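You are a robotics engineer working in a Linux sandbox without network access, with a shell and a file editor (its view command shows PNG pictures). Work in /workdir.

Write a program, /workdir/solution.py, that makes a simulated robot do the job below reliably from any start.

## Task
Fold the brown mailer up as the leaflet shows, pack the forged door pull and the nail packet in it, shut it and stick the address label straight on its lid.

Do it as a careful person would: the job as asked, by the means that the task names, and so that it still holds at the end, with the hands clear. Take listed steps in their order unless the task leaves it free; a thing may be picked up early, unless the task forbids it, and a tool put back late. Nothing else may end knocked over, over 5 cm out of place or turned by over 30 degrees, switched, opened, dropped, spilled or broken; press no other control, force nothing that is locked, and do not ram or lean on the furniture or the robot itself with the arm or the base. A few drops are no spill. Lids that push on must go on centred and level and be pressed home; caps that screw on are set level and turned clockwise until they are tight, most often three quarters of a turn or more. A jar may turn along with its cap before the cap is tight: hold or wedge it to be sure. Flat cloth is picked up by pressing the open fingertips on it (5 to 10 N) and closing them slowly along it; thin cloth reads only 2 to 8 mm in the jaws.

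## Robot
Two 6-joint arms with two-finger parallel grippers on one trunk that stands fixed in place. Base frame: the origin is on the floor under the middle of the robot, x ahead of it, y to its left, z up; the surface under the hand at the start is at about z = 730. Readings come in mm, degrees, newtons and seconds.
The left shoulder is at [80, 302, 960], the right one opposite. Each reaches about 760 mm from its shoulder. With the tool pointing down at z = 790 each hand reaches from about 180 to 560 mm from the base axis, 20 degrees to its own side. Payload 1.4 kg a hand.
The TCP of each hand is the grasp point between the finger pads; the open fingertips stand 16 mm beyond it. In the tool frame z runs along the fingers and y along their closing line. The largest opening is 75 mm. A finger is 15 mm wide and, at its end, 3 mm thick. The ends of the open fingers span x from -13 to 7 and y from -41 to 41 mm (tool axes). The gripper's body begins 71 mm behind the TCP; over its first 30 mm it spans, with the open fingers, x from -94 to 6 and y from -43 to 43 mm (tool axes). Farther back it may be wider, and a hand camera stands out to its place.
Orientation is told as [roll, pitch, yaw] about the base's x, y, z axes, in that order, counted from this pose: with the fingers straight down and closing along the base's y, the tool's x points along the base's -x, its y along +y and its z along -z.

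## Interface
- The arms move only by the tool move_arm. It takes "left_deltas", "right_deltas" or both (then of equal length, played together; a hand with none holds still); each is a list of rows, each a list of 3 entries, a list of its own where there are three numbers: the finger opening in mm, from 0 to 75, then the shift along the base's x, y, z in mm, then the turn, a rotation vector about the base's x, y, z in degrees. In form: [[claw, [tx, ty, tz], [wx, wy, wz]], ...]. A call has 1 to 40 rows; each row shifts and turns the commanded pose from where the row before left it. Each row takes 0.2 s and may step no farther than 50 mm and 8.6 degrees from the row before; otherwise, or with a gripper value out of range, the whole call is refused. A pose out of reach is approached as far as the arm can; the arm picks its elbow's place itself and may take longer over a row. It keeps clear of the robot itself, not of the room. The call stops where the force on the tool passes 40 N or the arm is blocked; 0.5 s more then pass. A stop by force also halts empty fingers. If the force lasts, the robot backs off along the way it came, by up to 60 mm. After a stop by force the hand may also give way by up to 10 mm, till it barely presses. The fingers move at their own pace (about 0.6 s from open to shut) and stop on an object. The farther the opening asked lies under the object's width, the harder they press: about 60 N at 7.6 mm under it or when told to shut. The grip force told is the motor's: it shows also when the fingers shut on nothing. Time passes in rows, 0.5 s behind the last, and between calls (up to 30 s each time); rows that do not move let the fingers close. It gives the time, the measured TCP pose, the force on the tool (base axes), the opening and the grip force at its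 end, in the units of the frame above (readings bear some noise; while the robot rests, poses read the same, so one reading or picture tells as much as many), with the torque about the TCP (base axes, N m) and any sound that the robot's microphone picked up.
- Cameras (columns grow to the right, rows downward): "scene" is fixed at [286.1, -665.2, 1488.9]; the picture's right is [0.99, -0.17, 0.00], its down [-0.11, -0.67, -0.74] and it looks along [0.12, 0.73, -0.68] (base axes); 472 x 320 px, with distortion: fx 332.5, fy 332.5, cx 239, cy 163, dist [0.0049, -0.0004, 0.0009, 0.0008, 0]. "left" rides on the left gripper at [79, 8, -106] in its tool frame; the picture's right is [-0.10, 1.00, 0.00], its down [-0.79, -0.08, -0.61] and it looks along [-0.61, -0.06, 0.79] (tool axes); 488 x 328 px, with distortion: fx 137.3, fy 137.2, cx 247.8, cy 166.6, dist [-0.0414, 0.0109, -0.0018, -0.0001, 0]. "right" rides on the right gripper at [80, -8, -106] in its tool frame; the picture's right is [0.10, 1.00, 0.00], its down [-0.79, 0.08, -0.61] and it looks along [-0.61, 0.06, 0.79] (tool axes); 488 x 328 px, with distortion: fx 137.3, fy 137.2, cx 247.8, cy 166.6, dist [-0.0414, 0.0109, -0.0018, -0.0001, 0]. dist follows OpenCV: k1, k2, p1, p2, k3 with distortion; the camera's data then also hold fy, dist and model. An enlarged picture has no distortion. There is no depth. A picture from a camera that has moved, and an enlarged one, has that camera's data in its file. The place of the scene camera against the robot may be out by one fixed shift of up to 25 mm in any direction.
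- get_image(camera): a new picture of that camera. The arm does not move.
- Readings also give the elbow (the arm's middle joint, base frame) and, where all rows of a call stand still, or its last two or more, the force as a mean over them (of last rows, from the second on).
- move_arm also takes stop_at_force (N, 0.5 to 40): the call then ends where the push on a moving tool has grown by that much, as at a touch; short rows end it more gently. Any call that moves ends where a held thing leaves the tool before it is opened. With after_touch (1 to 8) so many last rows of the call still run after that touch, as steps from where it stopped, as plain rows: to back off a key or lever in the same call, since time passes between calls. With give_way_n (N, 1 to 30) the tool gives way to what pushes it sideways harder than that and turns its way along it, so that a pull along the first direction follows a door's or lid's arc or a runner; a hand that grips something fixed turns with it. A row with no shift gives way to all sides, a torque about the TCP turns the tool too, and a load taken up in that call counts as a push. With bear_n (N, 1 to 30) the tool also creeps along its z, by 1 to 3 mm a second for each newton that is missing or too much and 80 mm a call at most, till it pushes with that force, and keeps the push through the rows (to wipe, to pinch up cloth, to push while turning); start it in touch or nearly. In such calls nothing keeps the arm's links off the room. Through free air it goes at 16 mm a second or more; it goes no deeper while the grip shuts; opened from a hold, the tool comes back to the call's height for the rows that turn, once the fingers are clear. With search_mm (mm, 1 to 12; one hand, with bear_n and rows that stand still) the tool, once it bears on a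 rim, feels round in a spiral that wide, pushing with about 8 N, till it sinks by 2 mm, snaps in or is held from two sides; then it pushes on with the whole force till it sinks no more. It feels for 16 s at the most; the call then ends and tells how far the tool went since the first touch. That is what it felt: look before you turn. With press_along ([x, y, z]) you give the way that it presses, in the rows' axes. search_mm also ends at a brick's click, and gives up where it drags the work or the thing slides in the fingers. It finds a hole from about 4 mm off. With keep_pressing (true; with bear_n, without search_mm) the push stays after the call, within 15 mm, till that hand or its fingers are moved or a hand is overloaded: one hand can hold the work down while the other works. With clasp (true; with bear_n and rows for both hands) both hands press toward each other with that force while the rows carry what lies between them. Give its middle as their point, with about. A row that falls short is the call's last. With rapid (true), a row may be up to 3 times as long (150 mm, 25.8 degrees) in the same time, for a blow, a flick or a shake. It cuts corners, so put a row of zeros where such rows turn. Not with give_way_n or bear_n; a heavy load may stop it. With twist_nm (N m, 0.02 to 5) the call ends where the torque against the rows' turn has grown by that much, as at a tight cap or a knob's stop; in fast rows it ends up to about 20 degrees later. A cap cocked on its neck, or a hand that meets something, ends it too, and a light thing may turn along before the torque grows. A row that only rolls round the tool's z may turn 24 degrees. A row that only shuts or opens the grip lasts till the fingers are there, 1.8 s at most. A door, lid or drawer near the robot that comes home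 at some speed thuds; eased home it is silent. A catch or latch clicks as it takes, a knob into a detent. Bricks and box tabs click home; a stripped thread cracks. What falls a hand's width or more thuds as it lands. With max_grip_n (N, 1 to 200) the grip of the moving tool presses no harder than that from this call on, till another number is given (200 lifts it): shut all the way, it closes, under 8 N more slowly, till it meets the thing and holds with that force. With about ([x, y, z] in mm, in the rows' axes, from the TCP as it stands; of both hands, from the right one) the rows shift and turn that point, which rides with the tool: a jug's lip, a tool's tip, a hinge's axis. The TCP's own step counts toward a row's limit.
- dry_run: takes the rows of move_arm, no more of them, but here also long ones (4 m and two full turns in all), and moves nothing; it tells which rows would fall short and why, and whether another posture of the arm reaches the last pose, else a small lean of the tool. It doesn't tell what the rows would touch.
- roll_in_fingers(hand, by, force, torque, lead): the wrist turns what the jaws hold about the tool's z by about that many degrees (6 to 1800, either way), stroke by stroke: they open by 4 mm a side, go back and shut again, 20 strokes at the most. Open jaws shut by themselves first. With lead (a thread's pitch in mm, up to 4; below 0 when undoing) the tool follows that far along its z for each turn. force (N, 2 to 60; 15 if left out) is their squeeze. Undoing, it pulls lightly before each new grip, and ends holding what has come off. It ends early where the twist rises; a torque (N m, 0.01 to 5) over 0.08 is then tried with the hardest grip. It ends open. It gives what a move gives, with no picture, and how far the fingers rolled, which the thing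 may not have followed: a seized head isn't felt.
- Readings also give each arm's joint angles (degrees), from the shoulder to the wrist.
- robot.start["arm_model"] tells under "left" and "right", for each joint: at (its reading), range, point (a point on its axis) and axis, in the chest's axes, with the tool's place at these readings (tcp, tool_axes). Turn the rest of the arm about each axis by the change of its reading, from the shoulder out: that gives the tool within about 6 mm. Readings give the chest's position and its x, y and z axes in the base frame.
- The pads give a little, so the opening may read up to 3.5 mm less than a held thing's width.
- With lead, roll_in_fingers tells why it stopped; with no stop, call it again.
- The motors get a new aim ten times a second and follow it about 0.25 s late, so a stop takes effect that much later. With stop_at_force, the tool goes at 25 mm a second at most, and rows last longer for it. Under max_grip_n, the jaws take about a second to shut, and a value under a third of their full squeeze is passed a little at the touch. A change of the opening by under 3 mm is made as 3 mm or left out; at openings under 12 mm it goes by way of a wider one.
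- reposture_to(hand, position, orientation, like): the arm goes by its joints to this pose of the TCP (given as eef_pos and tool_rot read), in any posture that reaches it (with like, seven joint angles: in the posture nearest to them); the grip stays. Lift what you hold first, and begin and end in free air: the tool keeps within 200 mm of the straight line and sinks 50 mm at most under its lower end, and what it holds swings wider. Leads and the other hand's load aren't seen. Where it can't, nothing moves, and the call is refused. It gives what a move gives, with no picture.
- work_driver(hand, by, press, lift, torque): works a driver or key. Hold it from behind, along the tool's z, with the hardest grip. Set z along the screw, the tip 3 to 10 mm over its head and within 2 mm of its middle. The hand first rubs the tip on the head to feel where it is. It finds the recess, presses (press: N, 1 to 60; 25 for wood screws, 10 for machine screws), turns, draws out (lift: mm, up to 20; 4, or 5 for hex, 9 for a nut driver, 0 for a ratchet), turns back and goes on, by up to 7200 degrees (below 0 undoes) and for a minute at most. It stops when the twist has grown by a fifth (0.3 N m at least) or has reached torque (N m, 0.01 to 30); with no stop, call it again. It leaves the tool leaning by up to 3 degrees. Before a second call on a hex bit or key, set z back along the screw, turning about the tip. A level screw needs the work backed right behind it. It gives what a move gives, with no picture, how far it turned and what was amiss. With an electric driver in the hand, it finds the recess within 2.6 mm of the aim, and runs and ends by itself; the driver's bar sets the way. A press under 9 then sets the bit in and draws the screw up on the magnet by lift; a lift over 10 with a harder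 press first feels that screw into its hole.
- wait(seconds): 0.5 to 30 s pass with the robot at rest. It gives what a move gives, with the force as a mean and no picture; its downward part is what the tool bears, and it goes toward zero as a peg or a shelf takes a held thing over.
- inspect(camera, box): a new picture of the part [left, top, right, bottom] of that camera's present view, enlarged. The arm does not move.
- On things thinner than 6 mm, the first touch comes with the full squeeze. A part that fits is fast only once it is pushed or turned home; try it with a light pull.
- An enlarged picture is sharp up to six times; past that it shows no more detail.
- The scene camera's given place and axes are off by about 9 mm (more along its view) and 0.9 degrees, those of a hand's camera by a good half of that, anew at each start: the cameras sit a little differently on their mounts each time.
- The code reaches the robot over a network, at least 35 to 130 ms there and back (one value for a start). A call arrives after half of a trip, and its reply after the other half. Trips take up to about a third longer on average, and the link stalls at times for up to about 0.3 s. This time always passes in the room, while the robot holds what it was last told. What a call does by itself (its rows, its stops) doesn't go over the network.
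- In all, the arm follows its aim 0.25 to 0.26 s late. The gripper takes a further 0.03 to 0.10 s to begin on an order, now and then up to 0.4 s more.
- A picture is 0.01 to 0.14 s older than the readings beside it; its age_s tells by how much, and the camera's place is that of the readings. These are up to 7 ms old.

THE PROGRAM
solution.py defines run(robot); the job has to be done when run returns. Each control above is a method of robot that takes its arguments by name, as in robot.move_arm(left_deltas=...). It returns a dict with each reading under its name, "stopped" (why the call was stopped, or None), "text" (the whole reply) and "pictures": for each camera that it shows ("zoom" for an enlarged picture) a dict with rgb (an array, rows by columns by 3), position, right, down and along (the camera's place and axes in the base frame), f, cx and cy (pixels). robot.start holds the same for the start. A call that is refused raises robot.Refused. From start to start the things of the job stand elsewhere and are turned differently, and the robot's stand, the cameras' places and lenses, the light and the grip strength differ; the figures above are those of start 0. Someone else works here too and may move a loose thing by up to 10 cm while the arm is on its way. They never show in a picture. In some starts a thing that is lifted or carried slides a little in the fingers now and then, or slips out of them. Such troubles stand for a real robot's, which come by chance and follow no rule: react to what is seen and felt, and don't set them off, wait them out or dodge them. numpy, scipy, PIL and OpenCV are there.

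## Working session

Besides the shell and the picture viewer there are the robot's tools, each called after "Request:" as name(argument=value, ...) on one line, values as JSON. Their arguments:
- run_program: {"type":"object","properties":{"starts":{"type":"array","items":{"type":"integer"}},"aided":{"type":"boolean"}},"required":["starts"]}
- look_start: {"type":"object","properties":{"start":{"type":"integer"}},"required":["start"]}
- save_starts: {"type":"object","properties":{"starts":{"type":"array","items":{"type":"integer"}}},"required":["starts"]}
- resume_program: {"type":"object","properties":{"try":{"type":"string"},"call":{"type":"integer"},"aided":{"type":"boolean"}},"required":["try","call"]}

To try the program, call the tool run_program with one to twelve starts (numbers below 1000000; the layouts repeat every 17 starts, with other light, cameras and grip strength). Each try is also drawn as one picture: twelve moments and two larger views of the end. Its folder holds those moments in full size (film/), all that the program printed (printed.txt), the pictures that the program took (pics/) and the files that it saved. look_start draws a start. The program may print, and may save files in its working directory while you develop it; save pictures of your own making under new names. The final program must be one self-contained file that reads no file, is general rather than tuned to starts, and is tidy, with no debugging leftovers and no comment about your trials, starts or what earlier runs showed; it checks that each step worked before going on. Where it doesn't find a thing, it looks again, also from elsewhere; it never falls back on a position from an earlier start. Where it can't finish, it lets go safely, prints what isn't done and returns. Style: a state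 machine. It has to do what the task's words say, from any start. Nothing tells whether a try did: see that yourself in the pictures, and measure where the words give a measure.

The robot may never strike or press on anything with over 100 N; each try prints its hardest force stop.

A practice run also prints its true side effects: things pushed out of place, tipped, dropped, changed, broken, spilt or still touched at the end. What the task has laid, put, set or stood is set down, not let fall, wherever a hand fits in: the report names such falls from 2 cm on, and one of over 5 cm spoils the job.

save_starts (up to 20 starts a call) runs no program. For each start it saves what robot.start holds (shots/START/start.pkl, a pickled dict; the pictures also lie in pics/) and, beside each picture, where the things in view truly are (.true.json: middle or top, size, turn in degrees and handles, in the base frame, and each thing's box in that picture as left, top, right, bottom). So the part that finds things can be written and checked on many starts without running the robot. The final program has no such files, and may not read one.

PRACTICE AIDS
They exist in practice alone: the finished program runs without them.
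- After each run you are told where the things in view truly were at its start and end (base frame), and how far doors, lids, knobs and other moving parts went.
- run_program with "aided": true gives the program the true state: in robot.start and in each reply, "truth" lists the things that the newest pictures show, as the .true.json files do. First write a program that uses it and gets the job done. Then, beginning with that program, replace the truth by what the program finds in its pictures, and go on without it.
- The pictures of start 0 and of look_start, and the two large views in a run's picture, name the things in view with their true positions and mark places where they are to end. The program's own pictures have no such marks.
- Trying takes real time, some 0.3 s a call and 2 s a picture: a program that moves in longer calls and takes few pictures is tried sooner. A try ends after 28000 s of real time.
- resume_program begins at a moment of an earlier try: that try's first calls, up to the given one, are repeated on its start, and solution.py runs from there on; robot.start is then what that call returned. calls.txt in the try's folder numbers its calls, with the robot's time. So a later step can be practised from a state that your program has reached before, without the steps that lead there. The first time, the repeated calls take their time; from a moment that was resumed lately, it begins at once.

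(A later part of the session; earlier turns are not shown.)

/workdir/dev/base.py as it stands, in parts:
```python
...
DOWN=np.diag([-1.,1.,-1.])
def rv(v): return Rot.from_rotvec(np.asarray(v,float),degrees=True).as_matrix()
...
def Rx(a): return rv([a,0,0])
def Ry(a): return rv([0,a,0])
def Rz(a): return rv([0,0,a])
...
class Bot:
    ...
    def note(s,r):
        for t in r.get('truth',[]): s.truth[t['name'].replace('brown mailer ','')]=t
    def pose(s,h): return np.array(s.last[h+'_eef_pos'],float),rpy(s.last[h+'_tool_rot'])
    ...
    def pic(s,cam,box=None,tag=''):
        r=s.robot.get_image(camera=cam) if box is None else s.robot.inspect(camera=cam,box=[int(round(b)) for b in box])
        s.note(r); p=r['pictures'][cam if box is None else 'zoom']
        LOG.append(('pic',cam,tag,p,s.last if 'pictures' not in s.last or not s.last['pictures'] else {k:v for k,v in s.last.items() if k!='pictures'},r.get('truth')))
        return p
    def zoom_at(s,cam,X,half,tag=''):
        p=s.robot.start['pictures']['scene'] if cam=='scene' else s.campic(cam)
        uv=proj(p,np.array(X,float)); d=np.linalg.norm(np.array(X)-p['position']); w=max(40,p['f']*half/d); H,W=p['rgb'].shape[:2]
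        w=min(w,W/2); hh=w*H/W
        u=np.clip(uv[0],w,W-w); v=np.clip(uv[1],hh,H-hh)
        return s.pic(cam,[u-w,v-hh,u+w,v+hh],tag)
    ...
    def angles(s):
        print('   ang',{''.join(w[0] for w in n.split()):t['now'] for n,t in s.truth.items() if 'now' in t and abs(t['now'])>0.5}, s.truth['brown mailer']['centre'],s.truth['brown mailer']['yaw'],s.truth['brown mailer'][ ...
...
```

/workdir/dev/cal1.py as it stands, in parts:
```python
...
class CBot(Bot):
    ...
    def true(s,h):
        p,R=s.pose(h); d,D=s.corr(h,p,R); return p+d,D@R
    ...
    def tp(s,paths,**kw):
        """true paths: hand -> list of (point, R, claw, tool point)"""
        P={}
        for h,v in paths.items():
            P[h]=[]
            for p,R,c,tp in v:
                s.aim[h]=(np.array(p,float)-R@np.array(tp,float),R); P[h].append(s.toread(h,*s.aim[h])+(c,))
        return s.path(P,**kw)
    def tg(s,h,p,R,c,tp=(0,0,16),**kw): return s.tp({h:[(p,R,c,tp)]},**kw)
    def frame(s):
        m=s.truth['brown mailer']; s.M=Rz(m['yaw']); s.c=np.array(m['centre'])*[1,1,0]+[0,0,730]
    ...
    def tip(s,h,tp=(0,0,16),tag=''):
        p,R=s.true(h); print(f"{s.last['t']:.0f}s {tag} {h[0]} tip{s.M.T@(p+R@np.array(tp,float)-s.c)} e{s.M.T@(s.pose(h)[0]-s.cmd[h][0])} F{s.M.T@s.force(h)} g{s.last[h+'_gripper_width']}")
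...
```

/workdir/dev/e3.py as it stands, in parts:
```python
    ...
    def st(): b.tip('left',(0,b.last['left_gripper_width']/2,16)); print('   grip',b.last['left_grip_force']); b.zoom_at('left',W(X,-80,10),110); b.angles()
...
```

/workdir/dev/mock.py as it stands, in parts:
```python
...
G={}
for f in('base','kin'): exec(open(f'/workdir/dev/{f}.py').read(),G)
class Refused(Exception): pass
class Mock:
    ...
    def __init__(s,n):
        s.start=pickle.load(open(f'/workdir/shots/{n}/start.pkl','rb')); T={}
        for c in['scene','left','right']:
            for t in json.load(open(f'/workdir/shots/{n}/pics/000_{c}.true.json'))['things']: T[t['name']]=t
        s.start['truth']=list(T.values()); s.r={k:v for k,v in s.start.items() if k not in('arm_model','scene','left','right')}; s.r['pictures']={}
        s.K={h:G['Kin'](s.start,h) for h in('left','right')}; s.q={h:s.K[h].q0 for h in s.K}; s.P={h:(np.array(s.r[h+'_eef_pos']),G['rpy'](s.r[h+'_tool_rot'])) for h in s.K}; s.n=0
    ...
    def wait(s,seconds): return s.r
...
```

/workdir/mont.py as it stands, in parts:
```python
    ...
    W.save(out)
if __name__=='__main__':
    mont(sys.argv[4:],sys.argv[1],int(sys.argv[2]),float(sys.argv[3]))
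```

View /workdir/v/a.png

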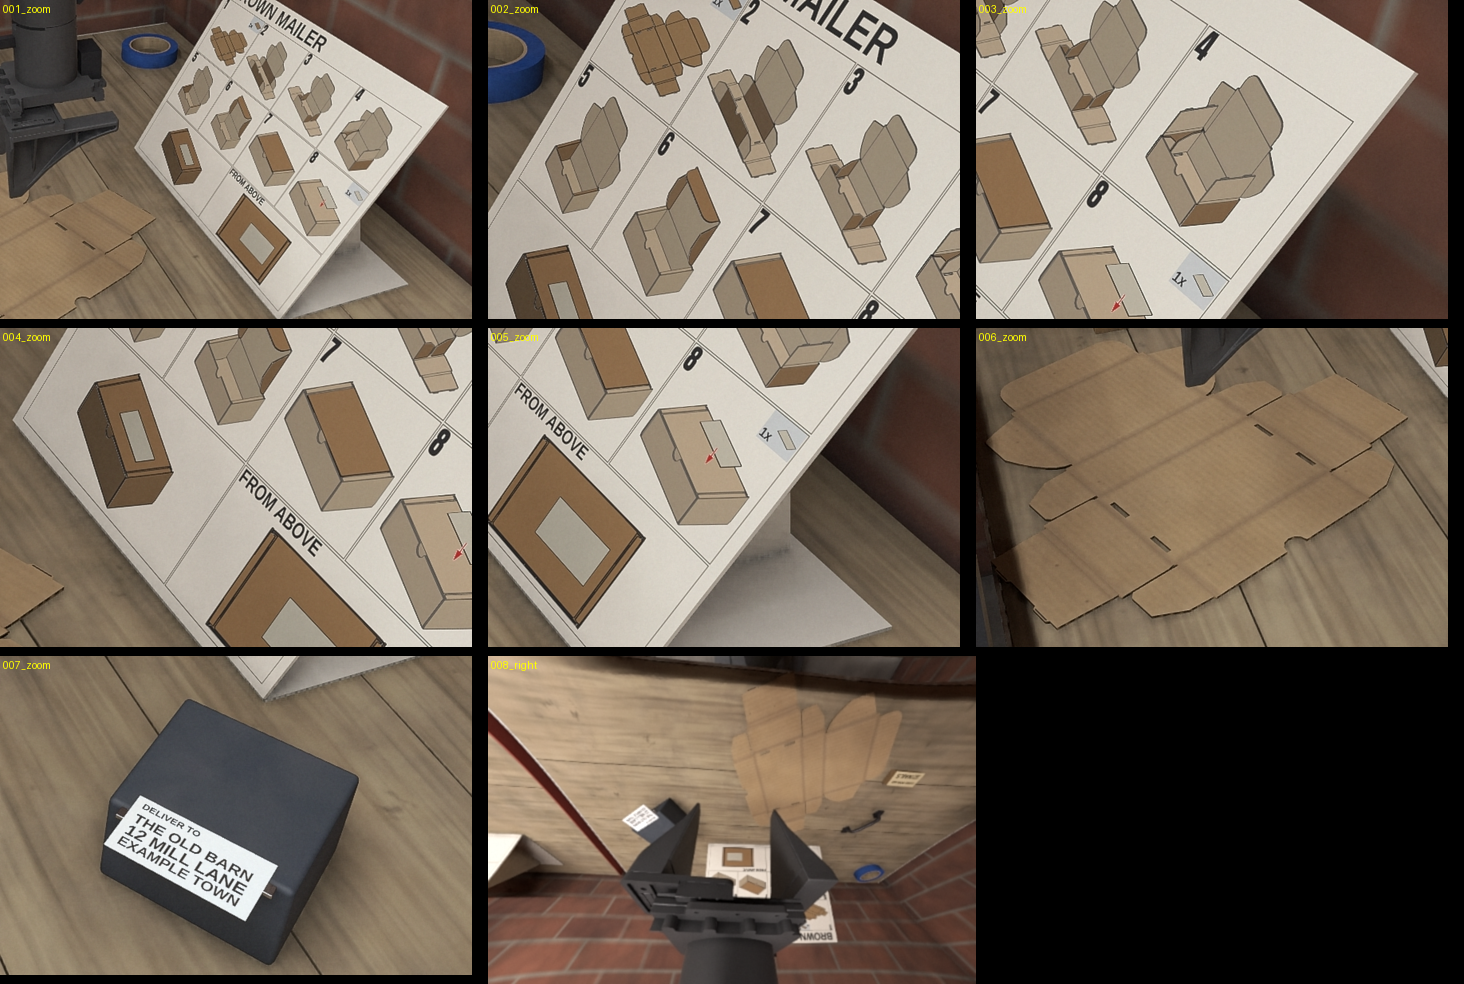

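```bash
cd /workdir; cat > dev/lay.py <<'E'
import json,pickle,numpy as np,cv2
G={}
for f in('base','kin','flat'): exec(open(f'/workdir/dev/{f}.py').read(),G)
def truth(n):
    T={}
    for c in['scene','left','right']:
        for t in json.load(open(f'/workdir/shots/{n}/pics/000_{c}.true.json'))['things']: T[t['name']]=t
    return T
if __name__=='__main__':
  ims=[]
  for n in range(17):
    T=truth(n); st=pickle.load(open(f'/workdir/shots/{n}/start.pkl','rb'))
    s=0.27; Wd,H=int(1300*s),int(900*s)
    gx,gy=np.meshgrid(900-np.arange(H)/s,650-np.arange(Wd)/s,indexing='ij'); X=np.stack([gx,gy,np.full_like(gx,730)],-1)
    p=st['pictures']['scene']; uv=G['proj'](p,X).astype(np.float32); im=cv2.remap(p['rgb'],uv[...,0],uv[...,1],cv2.INTER_LINEAR)
    px=lambda P:np.round(np.c_[(650-P[:,1])*s,(900-P[:,0])*s]).astype(np.int32)
    def poly(P,c,yaw,col): cv2.polylines(im,[px(np.array(P,float)@G['Rz'](yaw)[:2,:2].T+c[:2])],True,col,1,cv2.LINE_AA)
    rect=lambda a,b:[(-a/2,-b/2),(a/2,-b/2),(a/2,b/2),(-a/2,b/2)]
    m=T.get('brown mailer')
    if m: poly(G['OUTLINE'],np.array(m['centre']),m['yaw'],(255,255,0)); poly(rect(176,108),np.array(m['centre']),m['yaw'],(255,255,0))
    for k,col in(('forged door pull',(255,0,0)),('nail packet',(0,255,0)),('address label',(0,255,255))):
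        if k in T:
            t=T[k]; poly(rect(*t['size'][:2]),np.array(t['centre']),t['yaw'],col)
            if 'label' in k: poly(np.array(rect(120,118))+[0,60],np.array(t['centre']),t['yaw'],col)
    for y in(300,-300): cv2.circle(im,tuple(px(np.array([[60,y]]))[0].tolist()),4,(255,0,255),-1)
    cv2.putText(im,f"{n} {m['centre'][:2] if m else ''} {m['yaw'] if m else ''}",(2,12),0,.42,(255,255,255),1)
    ims.append(im)
  ims+= [ims[0]*0]*3
  cv2.imwrite('/workdir/v/a.png',np.vstack([np.hstack(ims[i:i+4]) for i in range(0,20,4)])[...,::-1])
  print(truth(0)['forged door pull'],truth(0)['address label'],truth(0)['nail packet'])
E
python3 dev/lay.py
```

```text
{'name': 'forged door pull', 'centre': [532.0, 425.0, 744.0], 'size': [134.0, 29.0, 30.0], 'yaw': -133.0, 'tilt': 0, 'foot_top_z': [729.0, 759.0], 'box': [370, 189, 387, 211]} {'name': 'address label', 'centre': [386.0, -305.0, 805.0], 'size': [89.0, 45.0, 0.0], 'yaw': -126.0, 'tilt': 0, 'foot_top_z': [805.0, 806.0], 'box': [106, 143, 152, 178]} {'name': 'nail packet', 'centre': [419.0, 307.0, 739.0], 'size': [75.0, 36.0, 18.0], 'yaw': 31.0, 'tilt': 0, 'foot_top_z': [730.0, 748.0], 'box': [358, 161, 377, 186]}
```

View /workdir/v/a.png

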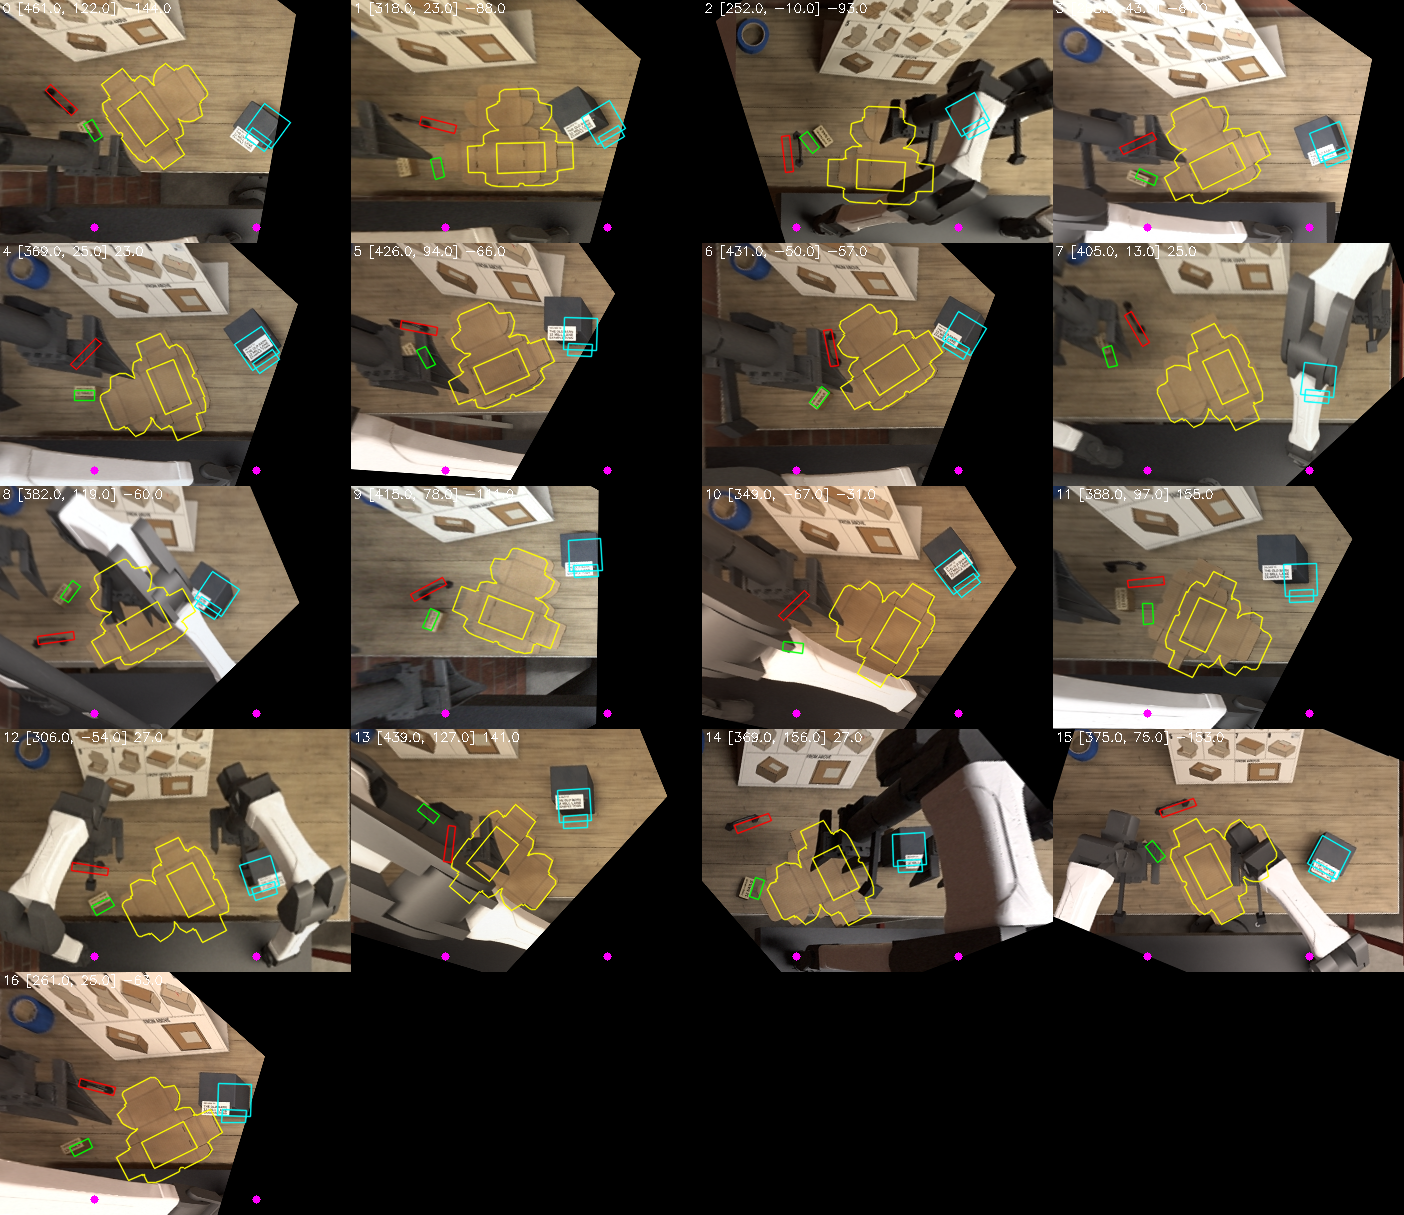

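```bash
cd /workdir; cat > dev/kin.py <<'E'
class Kin:
    def __init__(s,start,h):
        m=start['arm_model'][h]; k=[0,1,3,4,5,6]; s.k=k
        C=np.array(start['chest axes']).T; c=np.array(start['chest position'])
        s.q0=np.array(m['at'])[k]; s.rng=np.array(m['range'])[k]
        s.pt=np.array(m['point'])[k]@C.T+c; s.ax=np.array(m['axis'])[k]@C.T; s.ax/=np.linalg.norm(s.ax,axis=1)[:,None]
        s.p0=C@np.array(m['tcp'])+c; U,_,V=np.linalg.svd(C@np.array(m['tool_axes']).T); s.R0=U@V
        s.sg=np.sign(s.ax[0][2])
        s.l1=np.linalg.norm(s.pt[2]-s.pt[1]); s.l2=np.linalg.norm(s.pt[3]-s.pt[2])
        s.W0=s.pt[4]+s.ax[4]*((s.pt[5]-s.pt[4])@s.ax[4]); s.w=s.R0.T@(s.p0-s.W0); s.l3=np.linalg.norm(s.W0-s.pt[3])
        s.r0=np.linalg.norm((s.pt[1]-s.pt[0])[:2]); s.zero=np.zeros(6); s.zero=s.q0-s.raw(s.p0,s.R0)[0]
    def fk(s,q,jac=False):
        R=np.eye(3); t=np.zeros(3); A=[];P=[]
        for i in range(6):
            A.append(R@s.ax[i]); P.append(R@s.pt[i]+t)
            D=cv2.Rodrigues(s.ax[i]*np.radians(q[i]-s.q0[i]))[0]; t=t+R@(s.pt[i]-D@s.pt[i]); R=R@D
        p=R@s.p0+t
        if jac: return p,R@s.R0,np.array(A),np.array(P)
        return p,R@s.R0
    def raw(s,p,R):
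        W=p-R@s.w; d=W-s.pt[0]; az=np.arctan2(d[1],d[0]); er=np.array([np.cos(az),np.sin(az),0]); et=np.array([-er[1],er[0],0])
        z=R[:,2]; side=np.arcsin(np.clip(z@et,-1,1)); pit=np.arctan2(z@er,z[2])%(2*np.pi)
        u=np.array([np.hypot(d[0],d[1])-s.r0-s.l3*np.sin(pit),W[2]-s.pt[1][2]-s.l3*np.cos(pit)]); L=np.hypot(*u)
        over=max(0,L-(s.l1+s.l2)); L=min(L,s.l1+s.l2-1e-6)
        e=np.pi-np.arccos(np.clip((s.l1**2+s.l2**2-L*L)/(2*s.l1*s.l2),-1,1)); a=np.arctan2(u[0],u[1])-np.arcsin(s.l2*np.sin(e)/L)
        a5=-np.cos(pit)*er+np.array([0,0,np.sin(pit)]); roll=np.arctan2(R[:,1]@a5,-R[:,0]@a5)
        return np.degrees([s.sg*az,a,e,pit-a-e,-s.sg*side,s.sg*roll*-1])+s.zero,over
    def ik(s,p,R,q=None):
        q,over=s.raw(p,R); m=np.minimum(q-s.rng[:,0],s.rng[:,1]-q).min()
        return q,over,m
E
cat > /tmp/t.py <<'E'
import pickle,numpy as np
G={}
for f in('base','kin'): exec(open(f'/workdir/dev/{f}.py').read(),G)
for n in (1,9):
  st=pickle.load(open(f'/workdir/shots/{n}/start.pkl','rb'))
  for h in('left','right'):
    K=G['Kin'](st,h); print(h,K.l1,K.l2,K.l3,K.w,K.r0,K.zero)
    for i in range(3):
        q=K.q0+np.random.uniform(-35,35,6); print('  ',K.ik(*K.fk(q))[0]-q)
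E
python3 /tmp/t.py
```

```text
left 263.9528745818087 252.26347337654738 73.98268134839861 [ 44.    0.  166.4] 19.99049774267764 [ -0.    0.   13.8 -13.8  90.   10.1]
   [ -0.    0.   -0.    0.   -0.  -23.4]
   [ 0.  -0.   0.  -0.   0.  36.1]
   [ -0.    0.   -0.    0.    0.  -50.1]
right 263.95056355310186 252.29617515927586 73.9545640978743 [ 44.   -0.1 166.3] 19.942417105255828 [ -0.   -0.   13.8 -13.8  90.   90.5]
   [  0.    0.   -0.    0.    0.  -46.3]
   [ 0.   0.   0.   0.  -0.   4.1]
   [ -0.    0.   -0.    0.   -0.  -61.7]
left 264.04959883552175 252.19647109443858 74.05843986108518 [ 44.    0.  166.3] 20.000251598457442 [  0.   -0.   13.8 -13.8  90.   -2.1]
   [  0.   0.  -0.  -0.   0. -48.]
   [-0. -0.  0. -0.  0. 51.]
   [-0.  -0.   0.  -0.  -0.  62.3]
right 264.05215571663115 252.22823033189923 73.98233591007902 [ 44.   -0.1 166.2] 20.014246528190856 [ -0.   -0.   13.7 -13.7  90.   87.2]
   [  0.    0.   -0.    0.    0.  -11.7]
   [ -0.    0.   -0.    0.   -0.  -12.4]
   [  0.    0.   -0.   -0.    0.  -13.9]
```

```bash
cd /workdir; sed -i 's/s.sg\*roll\*-1/s.sg*roll/' dev/kin.py; python3 /tmp/t.py | head -8
cat > dev/e4.py <<'E'
def exp(b):
    b.frame(); W=b.W; X=-50; b.dz['left']=-2
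    Rl=lambda a:b.M@Rx(-a)@DOWN      # a>0: top leans to +y
    Rh=b.M@Ry(20)@Rz(90)@DOWN
    A=lambda w:(0,-w/2,16)
    def st(tag='',w=None):
        w=b.last['left_gripper_width']; b.tip('left',A(w),tag); b.zoom_at('left',W(X,-80,20),110); b.angles()
    Rl=lambda a:b.M@Rx(-a)@DOWN
    b.tp({'left':[(W(X,-114,60),Rl(-20),40,A(40))],'right':[(W(70,25,80),Rh,0,(0,0,16))]})
    b.tp({'left':[(W(X,-114,10),Rl(-20),40,A(40))],'right':[(W(70,25,10),Rh,0,(0,0,16))]})
    b.tp({'left':[(W(X,-114,-5),Rl(-20),40,A(40))],'right':[(W(70,25,-9),Rh,0,(0,0,16))]},speed=5)
    b.tip('right'); st()
    b.tg('left',W(X,-87,-4),Rl(-20),40,A(40),speed=6); st('push')
    def arc(a,off): r=51-off; return W(X,-54-r*np.cos(np.radians(a)),51*np.sin(np.radians(a))-off*np.sin(np.radians(a))*0.25+2)
    for a in(8,20,32,45):
        b.tg('left',arc(a,18),Rl(-20),40,A(40),speed=4); st(a)
    b.tg('left',W(X,-125,40),Rl(-20),40,A(40)); st('rel')
    b.robot.wait(seconds=5); st('wait')
    # under
    b.tg('left',W(X,-125,10),Rl(-35),50,A(50))
    b.tg('left',W(X,-125,0),Rl(-35),50,A(50),speed=5)
    b.tg('left',W(X,-80,1),Rl(-35),50,A(50),speed=8); st('under')
    b.tg('left',W(X,-58,28),Rl(-10),50,A(50),speed=8); st('90')
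    b.tg('left',W(X,-110,28),Rl(-10),50,A(50),speed=15); st('rel')
    b.tg('left',W(X,-30,28),Rl(10),70,A(70),speed=10); st('over')
    b.tg('left',W(X,-100,28),Rl(10),70,A(70),speed=15); st('rel')
    b.robot.wait(seconds=10); st('wait')
    b.robot.wait(seconds=20); st('wait')
E
./mk e4 9
```

```text
left 263.9528745818087 252.26347337654738 73.98268134839861 [ 44.    0.  166.4] 19.99049774267764 [ -0.    0.   13.8 -13.8  90.   -0. ]
   [ 0.  0. -0. -0.  0.  0.]
   [ 0. -0.  0. -0.  0. -0.]
   [ 0.  0. -0. -0.  0.  0.]
right 263.95056355310186 252.29617515927586 73.9545640978743 [ 44.   -0.1 166.3] 19.942417105255828 [ -0.   -0.   13.8 -13.8  90.   -0. ]
   [ 0.  0.  0. -0. -0.  0.]
   [ 0.  0.  0. -0. -0.  0.]
   [-0.  0. -0.  0. -0. -0.]
mock ok 16 moves 26 s
```

Request:
run_program(starts=[9], aided=true)

```text
start 9: the program ran to its end; ended at 8 s after 5 calls; force stops 1, the hardest at 41 N; side effects: pc box is still touched; picture: runs/014_start9/film.png
truly, at the start (base frame, mm): brown mailer middle [415.0, 78.0, 731.0], turned -111.0 degrees; forged door pull middle [519.0, 365.0, 744.0], turned 118.0 degrees; brown mailer inside top [419.0, 77.0, 733.0], turned -111.0 degrees; nail packet middle [407.0, 354.0, 739.0], turned 157.0 degrees; address label middle [586.0, -218.0, 805.0], turned -87.0 degrees; brown mailer left front ear middle [381.0, 207.0, 731.0], turned to -0.0 degrees (shut 90.0, open 0.0); brown mailer right front ear middle [303.0, 5.0, 731.0], turned to -0.0 degrees (shut 90.0, open 0.0); brown mailer left inner wall middle [477.0, 238.0, 731.0], turned to 0.0 degrees (shut 90.0, open 0.0); brown mailer right inner wall middle [353.0, -82.0, 731.0], turned to 0.0 degrees (shut 90.0, open 0.0); brown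 mailer left wall top middle [466.0, 211.0, 731.0], turned to 0.0 degrees (shut 90.0, open 0.0); brown mailer right wall top middle [363.0, -55.0, 731.0], turned to 0.0 degrees (shut 90.0, open 0.0); brown mailer left outer wall middle [456.0, 184.0, 731.0], turned to -0.0 degrees (shut 90.0, open 0.0); brown mailer right outer wall middle [374.0, -28.0, 731.0], turned to -0.0 degrees (shut 90.0, open 0.0); brown mailer front wall middle [341.0, 107.0, 731.0], turned to 0.0 degrees (shut 90.0, open 0.0); brown mailer right back ear middle [449.0, -51.0, 731.0], turned to 0.0 degrees (shut 90.0, open 0.0); brown mailer left back ear middle [527.0, 151.0, 731.0], turned to 0.0 degrees (shut 90.0, open 0.0)
truly, at the end (base frame, mm): brown mailer middle [415.0, 79.0, 731.0], turned -111.0 degrees; forged door pull middle [519.0, 365.0, 744.0], turned 118.0 degrees; brown mailer inside top [419.0, 77.0, 733.0], turned -111.0 degrees; nail packet middle [407.0, 354.0, 739.0], turned 157.0 degrees; address label middle [586.0, -218.0, 805.0], turned -87.0 degrees; brown mailer right outer wall middle [374.0, -28.0, 732.0], turned to 0.0 degrees (shut 90.0, open 0.0); brown mailer front wall middle [341.0, 107.0, 732.0], turned to 0.0 degrees (shut 90.0, open 0.0); brown mailer right back ear middle [449.0, -51.0, 732.0], turned to 0.0 degrees (shut 90.0, open 0.0); brown mailer left front ear middle [381.0, 208.0, 732.0], turned to -0.0 degrees (shut 90.0, open 0.0); brown mailer right wall top middle [364.0, -55.0, 732.0], turned to -0.0 degrees (shut 90.0, open 0.0); brown mailer back wall middle [489.0, 50.0, 732.0], turned to 0.0 degrees (shut 90.0, open 0.0); brown mailer right inner wall middle [353.0, -81.0, 732.0], turned to -0.0 degrees (shut 90.0, open 0.0);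 brown mailer right front ear middle [303.0, 6.0, 732.0], turned to 0.0 degrees (shut 90.0, open 0.0); brown mailer left outer wall middle [456.0, 185.0, 732.0], turned to -0.0 degrees (shut 90.0, open 0.0); brown mailer right lid wing middle [529.0, -68.0, 732.0], turned to 0.0 degrees (shut 90.0, open 0.0); brown mailer left wall top middle [467.0, 212.0, 732.0], turned to -0.0 degrees (shut 90.0, open 0.0)
truly, parts that move: brown mailer left front ear turns from 90 (shut) to 0 (open) degrees: -0 at the start, -0 to -0 on the way, -0 at the end; brown mailer right front ear turns from 90 (shut) to 0 (open) degrees: -0 at the start, -0 to -0 on the way, 0 at the end; brown mailer left inner wall turns from 90 (shut) to 0 (open) degrees: 0 at the start, 0 to 0 on the way, 0 at the end; brown mailer right inner wall turns from 90 (shut) to 0 (open) degrees: 0 at the start, 0 to 0 on the way, -0 at the end; brown mailer left wall top turns from 90 (shut) to 0 (open) degrees: 0 at the start, 0 to 0 on the way, -0 at the end; brown mailer right wall top turns from 90 (shut) to 0 (open) degrees: 0 at the start, 0 to 0 on the way, -0 at the end; brown mailer left outer wall turns from 90 (shut) to 0 (open) degrees: -0 at the start, -0 to -0 on the way, -0 at the end; brown mailer right outer wall turns from 90 (shut) to 0 (open) degrees: -0 at the start, -0 to -0 on the way, 0 at the end
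6s  r tip[71.7 22.8 -0.5] e[ 1.6 -1.9  8.7] F[ 7.6 -1.5 16.8] g0.0
6s  l tip[ -51.7 -115.2   -1.7] e[-1.4 -1.   3.3] F[ 4.5 -8.3 31.1] g40.0
   ang {} [415.0, 78.0, 731.0] -111.0 0
  stopped stopped in row 5 (left hand): the force on the tool passed its limit at 41 N (the readings are from after the stop); the commanded pose is now the measured one
ABORT
```

```bash
cd /workdir; cat > /tmp/t.py <<'E'
import pickle,numpy as np,glob
G={}
for f in('base','kin'): exec(open(f'/workdir/dev/{f}.py').read(),G)
np.set_printoptions(precision=3)
for s,runs in((1,['005','006','007','008','009','010','011']),(9,['005','012','013','014'])):
  st=pickle.load(open(f'/workdir/shots/{s}/start.pkl','rb'))
  for h in('left','right'):
    K=G['Kin'](st,h); D=[];T=[]
    for r in runs:
      for e in pickle.load(open(f'/workdir/runs/{r}_start{s}/log.pkl','rb')):
        if e[0]!='move' or e[2]['stopped'] or any('reach' in k for k in e[2]): continue
        p,R=np.array(e[2][h+'_eef_pos']),G['rpy'](e[2][h+'_tool_rot']); q=K.ik(p,R)[0]; qc=K.ik(*e[1][h])[0]
        if np.abs(q-qc).max()>8: continue
        a,B,A,P=K.fk(q,True); F=np.array(e[2][h+'_wrist_force']); M=np.array(e[2][h+'_moment'])
        T.append(np.cross(A,(a-P)/1000)@F+A@M); D.append(np.radians(q-qc))
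    D=np.array(D);T=np.array(T); print(s,h,len(D))
    for j in range(6):
        c=np.linalg.lstsq(np.c_[D[:,j],np.ones(len(D))],T[:,j],rcond=None)[0]; print('  J',j,'k %.1f off %.2f res %.3f  tau pct'%(c[0],c[1],np.std(T[:,j]-D[:,j]*c[0])),np.percentile(T[:,j],[5,25,50,75,95]))
E
python3 /tmp/t.py
```

```text
1 left 169
  J 0 k 41.9 off -0.14 res 0.460  tau pct [-0.885 -0.17   0.011  0.18   0.604]
  J 1 k 50.5 off 0.02 res 1.071  tau pct [-0.921 -0.173  0.069  0.452  0.928]
  J 2 k 48.0 off 0.44 res 1.144  tau pct [-1.706 -0.231  0.166  1.101  2.123]
  J 3 k -6.4 off 0.31 res 0.832  tau pct [-1.247 -0.106  0.16   0.838  1.751]
  J 4 k 10.1 off -0.01 res 0.229  tau pct [-0.279 -0.095  0.014  0.119  0.577]
  J 5 k 5.5 off -0.02 res 0.098  tau pct [-0.212 -0.079  0.035  0.077  0.161]
1 right 169
  J 0 k 162.9 off 0.05 res 0.585  tau pct [-1.729 -0.696 -0.104  0.107  0.599]
  J 1 k 159.6 off -0.79 res 1.222  tau pct [-4.536 -3.443 -0.106  0.148  0.708]
  J 2 k 3.1 off -0.18 res 1.127  tau pct [-1.692 -1.13  -0.162  0.43   2.063]
  J 3 k -7.5 off 0.40 res 0.668  tau pct [-0.951  0.013  0.371  0.622  1.565]
  J 4 k 9.3 off -0.07 res 0.249  tau pct [-0.536 -0.265 -0.054  0.064  0.453]
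  J 5 k 3.9 off 0.03 res 0.094  tau pct [-0.172  0.012  0.053  0.093  0.179]
9 left 135
  J 0 k 14.0 off 0.01 res 0.372  tau pct [-0.55  -0.127  0.012  0.164  0.652]
  J 1 k 40.2 off -0.11 res 0.884  tau pct [-0.901 -0.246 -0.012  0.252  1.099]
  J 2 k 70.7 off 0.23 res 1.264  tau pct [-1.888 -0.872 -0.318  0.522  2.543]
  J 3 k -28.1 off 0.07 res 0.970  tau pct [-1.488 -0.613 -0.218  0.295  2.014]
  J 4 k 3.2 off -0.02 res 0.163  tau pct [-0.286 -0.14  -0.034  0.082  0.263]
  J 5 k 5.1 off 0.01 res 0.106  tau pct [-0.186  0.002  0.041  0.075  0.276]
9 right 136
  J 0 k 16.2 off -0.03 res 0.505  tau pct [-0.674 -0.215 -0.05   0.174  0.936]
  J 1 k 95.9 off -0.07 res 1.186  tau pct [-3.665 -0.355  0.021  0.344  1.294]
  J 2 k 7.9 off 0.35 res 1.297  tau pct [-2.021 -0.345  0.287  1.253  2.672]
  J 3 k -19.1 off 0.65 res 1.012  tau pct [-1.693  0.2    0.386  1.097  2.485]
  J 4 k 6.2 off -0.08 res 0.211  tau pct [-0.442 -0.212 -0.018  0.067  0.218]
  J 5 k 6.5 off -0.07 res 0.149  tau pct [-0.412 -0.1    0.033  0.075  0.239]
```

```bash
cd /workdir; cat > /tmp/t.py <<'E'
import pickle,numpy as np,glob
G={}
for f in('base','kin'): exec(open(f'/workdir/dev/{f}.py').read(),G)
np.set_printoptions(precision=2)
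for s,runs in((9,['012','013','014']),):
  st=pickle.load(open(f'/workdir/shots/{s}/start.pkl','rb'))
  for h in('left','right'):
    K=G['Kin'](st,h); D=[];T=[]
    for r in runs:
      for e in pickle.load(open(f'/workdir/runs/{r}_start{s}/log.pkl','rb')):
        if e[0]!='move' or e[2]['stopped'] or any('reach' in k for k in e[2]): continue
        p,R=np.array(e[2][h+'_eef_pos']),G['rpy'](e[2][h+'_tool_rot']); q=K.ik(p,R)[0]; qc=K.ik(*e[1][h])[0]
        a,B,A,P=K.fk(q,True); F=np.array(e[2][h+'_wrist_force']); M=np.array(e[2][h+'_moment'])
        if np.linalg.norm(F)>(9 if h=='left' else 16.8): print(r,h[0],'dq',q-qc,'JF',np.cross(A,(a-P)/1000)@F,'JM',A@M,'F',F)
E
python3 /tmp/t.py | head -30
```

```text
013 l dq [ 0.14 -0.42 -0.29  0.97 -0.02  0.71] JF [ 0.4  -2.65 -0.71  0.5   0.22  0.08] JM [-0.01 -0.18 -0.18 -0.18  0.04  0.01] F [-2.7  0.1 10.1]
013 l dq [ 0.25 -0.4  -0.29  0.54  0.4   0.59] JF [ 0.44 -3.   -1.58 -0.02  0.23 -0.01] JM [-0.06 -0.07 -0.07 -0.07 -0.08  0.07] F [-0.9 -1.   9.7]
014 l dq [ 0.34 -0.59 -0.49  1.73  1.07  0.77] JF [ 1.68 -7.5  -2.77 -0.64  0.9  -0.16] JM [-0.06  0.81  0.81  0.81 -0.56  0.16] F [-9.4 -1.2 31.1]
014 r dq [-0.21 -1.13 -0.07  1.79 -0.85 -0.27] JF [-1.07 -5.84 -1.28  0.92 -0.81 -0.06] JM [-0.05  0.11  0.11  0.11  0.15  0.04] F [-4.1 -6.6 16.8]
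```

```bash
cd /workdir; cat > dev/e5.py <<'E'
def exp(b):
    b.frame(); b.lenient=1; rng=np.random.default_rng(0)
    for pl,pr,Rl,Rr in(([300,250,730],[330,-150,730],Rz(-60)@DOWN,Rz(60)@DOWN),([480,230,730],[450,-120,730],Ry(-20)@Rz(-90)@DOWN,Rx(25)@DOWN)):
        P={'left':np.array(pl,float),'right':np.array(pr,float)}; R={'left':Rl,'right':Rr}
        def to(d,w=(0,0,0),**k): b.tp({h:[(P[h]+d,rv(w)@R[h],0,(0,0,16))] for h in P},**k)
        to([0,0,70]); to([0,0,12])
        for z in(6,4,2,0,-2,-4,-6,-7):
            to([0,0,z])
        b.tip('left'); b.tip('right')
        b.last=b.robot.wait(seconds=5); b.tip('left'); b.tip('right')
        for d in([3,0,0],[6,0,0],[9,0,0],[3,0,0],[-3,0,0],[-6,0,0],[-9,0,0],[0,0,0],[0,3,0],[0,6,0],[0,9,0],[0,3,0],[0,-3,0],[0,-6,0],[0,-9,0],[0,0,0]): to(np.array(d)+[0,0,-7])
        for w in([3,0,0],[-3,0,0],[0,3,0],[0,-3,0],[0,0,4],[0,0,-4],[0,0,0]): to([0,0,-7],w)
        for z in(-9,-6,-4,-2,0,2,4,6,8): to([0,0,z])
        to([0,0,70])
E
./mk e5 9
```

```text
mock ok 86 moves 74 s
```

Request:
run_program(starts=[9], aided=true)

```text
start 9: the program ran to its end; ended at 83 s after 88 calls; force stops 0; side effects: none; picture: runs/015_start9/film.png
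truly, at the start (base frame, mm): brown mailer middle [415.0, 78.0, 731.0], turned -111.0 degrees; forged door pull middle [519.0, 365.0, 744.0], turned 118.0 degrees; brown mailer inside top [419.0, 77.0, 733.0], turned -111.0 degrees; nail packet middle [407.0, 354.0, 739.0], turned 157.0 degrees; address label middle [586.0, -218.0, 805.0], turned -87.0 degrees; brown mailer left front ear middle [381.0, 207.0, 731.0], turned to -0.0 degrees (shut 90.0, open 0.0); brown mailer right front ear middle [303.0, 5.0, 731.0], turned to -0.0 degrees (shut 90.0, open 0.0); brown mailer left inner wall middle [477.0, 238.0, 731.0], turned to 0.0 degrees (shut 90.0, open 0.0); brown mailer right inner wall middle [353.0, -82.0, 731.0], turned to 0.0 degrees (shut 90.0, open 0.0); brown mailer left wall top middle [466.0, 211.0, 731.0], turned to 0.0 degrees (shut 90.0, open 0.0); brown mailer right wall top middle [363.0, -55.0, 731.0], turned to 0.0 degrees (shut 90.0, open 0.0); brown mailer left outer wall middle [456.0, 184.0, 731.0], turned to -0.0 degrees (shut 90.0, open 0.0); brown mailer right outer wall middle [374.0, -28.0, 731.0], turned to -0.0 degrees (shut 90.0, open 0.0); brown mailer front wall middle [341.0, 107.0, 731.0], turned to 0.0 degrees (shut 90.0, open 0.0); brown mailer right back ear middle [449.0, -51.0, 731.0], turned to 0.0 degrees (shut 90.0, open 0.0); brown mailer left back ear middle [527.0, 151.0, 731.0], turned to 0.0 degrees (shut 90.0, open 0.0)
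truly, at the end (base frame, mm): brown mailer middle [426.0, 80.0, 732.0], turned -110.0 degrees; forged door pull middle [519.0, 365.0, 744.0], turned 118.0 degrees; brown mailer inside top [429.0, 78.0, 733.0], turned -110.0 degrees; nail packet middle [407.0, 354.0, 739.0], turned 157.0 degrees; address label middle [586.0, -218.0, 805.0], turned -87.0 degrees; brown mailer left inner wall middle [484.0, 241.0, 732.0], turned to 0.1 degrees (shut 90.0, open 0.0); brown mailer left wall top middle [474.0, 214.0, 732.0], turned to -0.1 degrees (shut 90.0, open 0.0); brown mailer left outer wall middle [465.0, 187.0, 732.0], turned to 0.0 degrees (shut 90.0, open 0.0); brown mailer right back ear middle [462.0, -49.0, 732.0], turned to 0.0 degrees (shut 90.0, open 0.0); brown mailer right inner wall middle [367.0, -81.0, 732.0], turned to -0.0 degrees (shut 90.0, open 0.0); brown mailer left back ear middle [536.0, 155.0, 732.0], turned to 0.0 degrees (shut 90.0, open 0.0); brown mailer left front ear middle [389.0, 208.0, 732.0], turned to 0.0 degrees (shut 90.0, open 0.0); brown mailer right wall top middle [377.0, -54.0, 732.0], turned to -0.0 degrees (shut 90.0, open 0.0); brown mailer right lid wing middle [542.0, -64.0, 732.0], turned to 0.0 degrees (shut 90.0, open 0.0); brown mailer right outer wall middle [387.0, -27.0, 732.0], turned to 0.0 degrees (shut 90.0, open 0.0); brown mailer left lid wing middle [607.0, 115.0, 732.0], turned to 0.0 degrees (shut 90.0, open 0.0)
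truly, parts that move: brown mailer left front ear turns from 90 (shut) to 0 (open) degrees: -0 at the start, -0 to -0 on the way, 0 at the end; brown mailer right front ear turns from 90 (shut) to 0 (open) degrees: -0 at the start, -0 to -0 on the way, -0 at the end; brown mailer left inner wall turns from 90 (shut) to 0 (open) degrees: 0 at the start, 0 to 0.5 on the way, 0.1 at the end; brown mailer right inner wall turns from 90 (shut) to 0 (open) degrees: 0 at the start, 0 to 0 on the way, -0 at the end; brown mailer left wall top turns from 90 (shut) to 0 (open) degrees: 0 at the start, -0.4 to 0 on the way, -0.1 at the end; brown mailer right wall top turns from 90 (shut) to 0 (open) degrees: 0 at the start, 0 to 0 on the way, -0 at the end; brown mailer left outer wall turns from 90 (shut) to 0 (open) degrees: -0 at the start, -0 to -0 on the way, 0 at the end; brown mailer right outer wall turns from 90 (shut) to 0 (open) degrees: -0 at the start, -0 to -0 on the way, 0 at the end
10s  l tip[-118.2 -169.7   -1.9] e[ 1.2 -0.5  5.1] F[ 1.9  1.8 20.5] g0.0
10s  r tip[245.2   2.   -2.3] e[ 1.7 -0.4  4.7] F[-1.6  0.5 13.1] g0.0
15s  l tip[-118.2 -169.7   -1.9] e[ 1.2 -0.4  5.1] F[ 1.6  1.1 20.7] g0.0
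15s  r tip[245.2   2.4  -2.4] e[ 1.8 -0.   4.6] F[-0.1 -2.1 14.3] g0.0
51s  l tip[-165.6    6.9   -0.3] e[-0.2  0.9  6.8] F[ 4.5 -6.5 18.8] g0.0
51s  r tip[172.2 102.3  -2.7] e[-0.1 -1.2  4.3] F[ 3.4 -3.7  7.2] g0.0
57s  l tip[-165.9    7.1   -0.3] e[-0.4  1.1  6.8] F[ 4.9 -5.1 19. ] g0.0
57s  r tip[172.2 102.4  -2.6] e[-0.  -1.   4.4] F[ 4.  -3.3  7.5] g0.0
```

```bash
cd /workdir; cat > /tmp/t.py <<'E'
import pickle,numpy as np,glob
G={}
for f in('base','kin'): exec(open(f'/workdir/dev/{f}.py').read(),G)
np.set_printoptions(precision=2)
st=pickle.load(open(f'/workdir/shots/9/start.pkl','rb'))
L=[e for e in pickle.load(open(f'/workdir/runs/015_start9/log.pkl','rb')) if e[0]=='move']
for h in('left',):
    K=G['Kin'](st,h)
    for e in L[:43]:
        p,R=np.array(e[2][h+'_eef_pos']),G['rpy'](e[2][h+'_tool_rot']); q=K.ik(p,R)[0]; qc=K.ik(*e[1][h])[0]
        a,B,A,P=K.fk(q,True); F=np.array(e[2][h+'_wrist_force']); M=np.array(e[2][h+'_moment'])
        f=lambda v,n=1:' '.join('%5.*f'%(n,x) for x in v)
        print(f(e[1][h][0]+e[1][h][1][:,2]*16-[300,250,730]),'|',f(p+R[:,2]*16-[300,250,730]),'|',f(q-qc,2),'|',f(np.cross(A,(a-P)/1000)@F+A@M),'|',f(F,0))
E
python3 /tmp/t.py
```

```text
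  0.2  -4.6  72.7 |  -5.1  -4.2  74.9 | -0.20 -0.28 -0.22  1.54 -0.51  1.01 |   0.2  -0.4  -0.6  -0.1  -0.2   0.0 |     0    -1     2
 -1.7  -3.9  13.5 |  -7.5  -4.1  16.5 |  0.23 -0.44 -0.22  1.94 -0.30  0.53 |  -0.1  -0.4  -0.3   0.1   0.0   0.0 |     0     0     2
 -1.9  -3.8   7.4 |  -3.1  -5.1   9.2 |  0.08 -0.31 -0.21  0.76 -0.34  0.48 |   0.1  -0.5  -0.2   0.1  -0.1   0.1 |    -0    -0     3
 -2.0  -3.8   5.4 |  -2.3  -5.9   6.6 |  0.18 -0.15 -0.29  0.53 -0.32  0.49 |  -0.1  -0.3   0.2   0.4   0.0   0.1 |    -1     0     2
 -2.1  -3.7   3.3 |  -3.3  -5.3   4.4 |  0.19 -0.21 -0.09  0.45 -0.26  0.50 |  -0.1  -0.5  -0.0   0.3   0.0   0.0 |    -0     0     3
 -2.2  -3.7   1.3 |  -3.0  -5.2   3.2 |  0.08 -0.41 -0.11  0.58 -0.32  0.49 |   0.1  -0.6  -0.2   0.2  -0.1   0.1 |    -0    -0     3
 -2.3  -3.7  -0.7 |  -3.1  -5.9   1.0 |  0.24 -0.36 -0.13  0.54 -0.32  0.54 |  -0.0  -0.5  -0.2   0.1   0.0   0.0 |    -0     0     2
 -2.4  -3.6  -2.8 |  -2.8  -5.3   0.1 |  0.09 -0.59 -0.20  0.82 -0.32  0.49 |  -0.0  -1.8  -0.2   0.7   0.1   0.1 |    -2     0    10
 -2.5  -3.6  -4.8 |  -2.9  -4.9  -0.4 |  0.21 -0.80 -0.35  1.35 -0.06  0.51 |   0.0  -3.8  -1.5   0.7   0.3   0.1 |    -1     0    18
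 -2.5  -3.6  -5.8 |  -3.4  -4.5  -0.7 |  0.27 -1.01 -0.24  1.45  0.09  0.57 |   0.5  -4.9  -3.0   0.2   0.1   0.0 |     1    -2    20
  0.6  -3.6  -5.8 |  -2.6  -4.4  -0.6 |  0.42 -1.05 -0.10  1.71  0.12  0.72 |   0.8  -3.8  -1.1   1.0  -0.1   0.2 |    -3    -3    19
  3.6  -3.6  -5.7 |  -2.4  -4.1  -0.6 |  0.44 -0.96 -0.11  2.26 -0.02  0.84 |   1.0  -3.6  -0.9   1.1  -0.2   0.2 |    -4    -3    18
  6.7  -3.6  -5.7 |  -2.0  -4.0  -0.4 |  0.39 -0.79 -0.34  3.09 -0.31  0.99 |   1.1  -3.1  -0.3   1.4  -0.4   0.3 |    -5    -4    17
  0.6  -3.6  -5.8 |  -3.1  -4.0  -0.6 |  0.17 -0.69 -0.66  2.53 -0.16  0.67 |   0.6  -5.5  -3.4   0.2   0.1   0.1 |     1    -3    22
 -5.6  -3.6  -5.8 |  -4.6  -4.2  -1.0 |  0.17 -0.63 -0.79  1.77  0.21  0.37 |   0.3  -5.3  -3.3   0.2   0.3   0.0 |     2    -2    22
 -8.6  -3.6  -5.9 |  -5.9  -3.8  -1.7 |  0.06 -0.63 -0.61  1.09  0.33  0.16 |   0.6  -5.3  -3.4   0.1   0.2   0.0 |     2    -3    22
-11.7  -3.5  -5.9 |  -6.1  -4.2  -1.8 |  0.16 -0.58 -0.71  0.61  0.69  0.25 |   0.3  -6.0  -4.4  -0.3   0.5  -0.1 |     4    -2    24
 -2.5  -3.6  -5.8 |  -3.0  -4.3  -0.9 |  0.40 -0.69 -0.62  1.76  0.42  0.80 |   1.3  -5.7  -2.8   0.6  -0.2   0.2 |    -2    -5    25
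 -2.5  -0.5  -5.8 |  -4.7  -3.2  -1.2 |  0.50 -0.68 -0.61  1.95 -0.18  0.91 |   1.2  -5.5  -3.6  -0.0  -0.2   0.0 |     1    -5    22
 -2.5   2.6  -5.8 |  -4.8  -2.6  -1.0 |  0.57 -0.87 -0.54  1.80 -0.80  1.28 |   1.6  -5.1  -3.7  -0.1  -0.5   0.2 |     2    -7    21
 -2.5   5.6  -5.8 |  -5.6  -1.7  -1.7 |  0.49 -0.81 -0.53  1.72 -1.58  1.60 |   1.9  -6.2  -3.7   0.4  -0.6   0.3 |    -0    -8    27
 -2.5  -0.5  -5.8 |  -4.3  -3.3  -1.3 |  0.16 -0.91 -0.32  1.56 -0.72  0.47 |   0.9  -6.1  -3.4   0.5   0.1   0.1 |     0    -4    26
 -2.5  -6.7  -5.8 |  -3.1  -5.1  -0.8 |  0.07 -0.80 -0.42  1.74  0.48 -0.04 |   0.2  -5.0  -2.2   0.8   0.3   0.0 |    -1    -1    23
 -2.5  -9.7  -5.8 |  -3.1  -6.2  -0.6 |  0.14 -0.78 -0.36  1.81  1.11 -0.18 |  -0.2  -5.1  -2.5   0.6   0.7  -0.1 |     0     1    22
 -2.5 -12.8  -5.8 |  -3.2  -7.1  -0.5 |  0.02 -0.82 -0.19  1.75  1.54 -0.41 |  -0.3  -4.2  -1.4   1.0   0.7  -0.0 |    -1     2    20
 -2.5  -3.6  -5.8 |  -3.7  -3.8  -1.0 |  0.31 -0.75 -0.47  1.73  0.34  0.71 |   1.5  -5.3  -3.4   0.1  -0.4   0.1 |     0    -6    22
 -2.7  -3.7  -5.9 |  -3.5  -4.4  -0.8 | -0.09 -1.13 -0.12  1.39 -0.47 -0.36 |   0.8  -5.7  -2.8   0.8   0.2   0.0 |    -1    -3    26
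 -2.4  -3.4  -5.7 |  -4.5  -3.1  -1.1 |  0.26 -0.70 -0.51  1.90  0.48  1.45 |   1.3  -5.4  -3.2   0.4  -0.3   0.3 |     0    -6    24
 -2.7  -3.4  -6.0 |  -3.1  -4.1  -1.0 | -0.05 -0.99 -0.22  1.32 -0.27  0.18 |   0.2  -5.0  -2.7   0.5   0.2   0.0 |     1    -1    21
 -2.4  -3.7  -5.6 |  -4.4  -4.1  -0.8 |  0.01 -0.79 -0.64  2.33 -0.39 -0.35 |   1.1  -5.3  -3.3   0.2   0.1  -0.1 |     1    -4    24
 -2.4  -3.6  -5.8 |  -3.2  -4.0  -0.6 |  0.31 -0.88 -0.44  1.84  0.09 -0.59 |   0.9  -5.6  -3.8  -0.0  -0.0  -0.1 |     2    -4    22
 -2.6  -3.6  -5.8 |  -2.9  -4.1  -0.4 |  0.11 -0.89 -0.55  1.63  0.32  2.01 |   0.6  -5.4  -3.5  -0.0   0.1   0.1 |     1    -4    22
 -2.5  -3.6  -5.8 |  -2.7  -3.9  -0.6 |  0.25 -0.98 -0.32  1.62  0.04 -0.94 |   1.1  -5.2  -2.5   0.6  -0.1   0.0 |    -2    -4    23
 -2.6  -3.5  -7.8 |  -4.9  -3.2  -1.8 |  0.24 -0.89 -0.65  2.64  0.05 -0.76 |   1.0  -6.6  -3.4   0.6   0.2  -0.1 |    -0    -3    29
 -2.5  -3.6  -4.8 |  -3.5  -3.7  -0.8 |  0.24 -0.43 -0.69  1.95  0.08 -0.56 |   1.5  -5.2  -3.5  -0.1  -0.3  -0.1 |     1    -6    21
 -2.4  -3.6  -2.8 |  -2.6  -4.0  -0.3 |  0.16 -0.29 -0.42  1.12 -0.03 -0.53 |   0.8  -3.8  -2.6  -0.1  -0.0  -0.1 |     1    -3    15
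 -2.3  -3.7  -0.7 |  -2.1  -4.5   0.4 |  0.17 -0.08 -0.29  0.58 -0.08 -0.43 |   0.8  -2.1  -2.3  -0.7  -0.3  -0.1 |     3    -4     6
 -2.2  -3.7   1.3 |  -2.0  -4.5   0.7 |  0.12  0.24 -0.18  0.09 -0.14 -0.47 |   0.3  -0.3  -0.4  -0.2  -0.1  -0.1 |     0    -1     1
 -2.1  -3.7   3.3 |  -1.6  -4.5   1.9 |  0.10  0.37 -0.09 -0.26 -0.13 -0.49 |   0.2   0.1  -1.1  -0.9  -0.2  -0.1 |     3    -2    -4
 -2.0  -3.8   5.4 |  -1.2  -3.9   3.6 | -0.01  0.42 -0.05 -0.41 -0.05 -0.41 |   0.5   0.8   0.1  -0.4  -0.4  -0.0 |     0    -2    -5
 -1.9  -3.8   7.4 |  -1.6  -3.3   5.8 | -0.11  0.31  0.09 -0.42 -0.05 -0.41 |  -0.0   0.6   0.2  -0.2  -0.1  -0.0 |     0     0    -4
 -1.8  -3.8   9.4 |  -1.4  -3.1   8.3 | -0.17  0.22  0.05 -0.28 -0.05 -0.46 |   0.1   0.7   0.5  -0.0  -0.2   0.0 |    -1    -0    -3
  0.2  -4.6  72.7 |   5.0  -6.2  72.7 |  0.04  0.13 -0.27 -0.69 -0.02 -0.54 |  -0.3   0.7   0.6  -0.0   0.1  -0.1 |     0     1    -3
```

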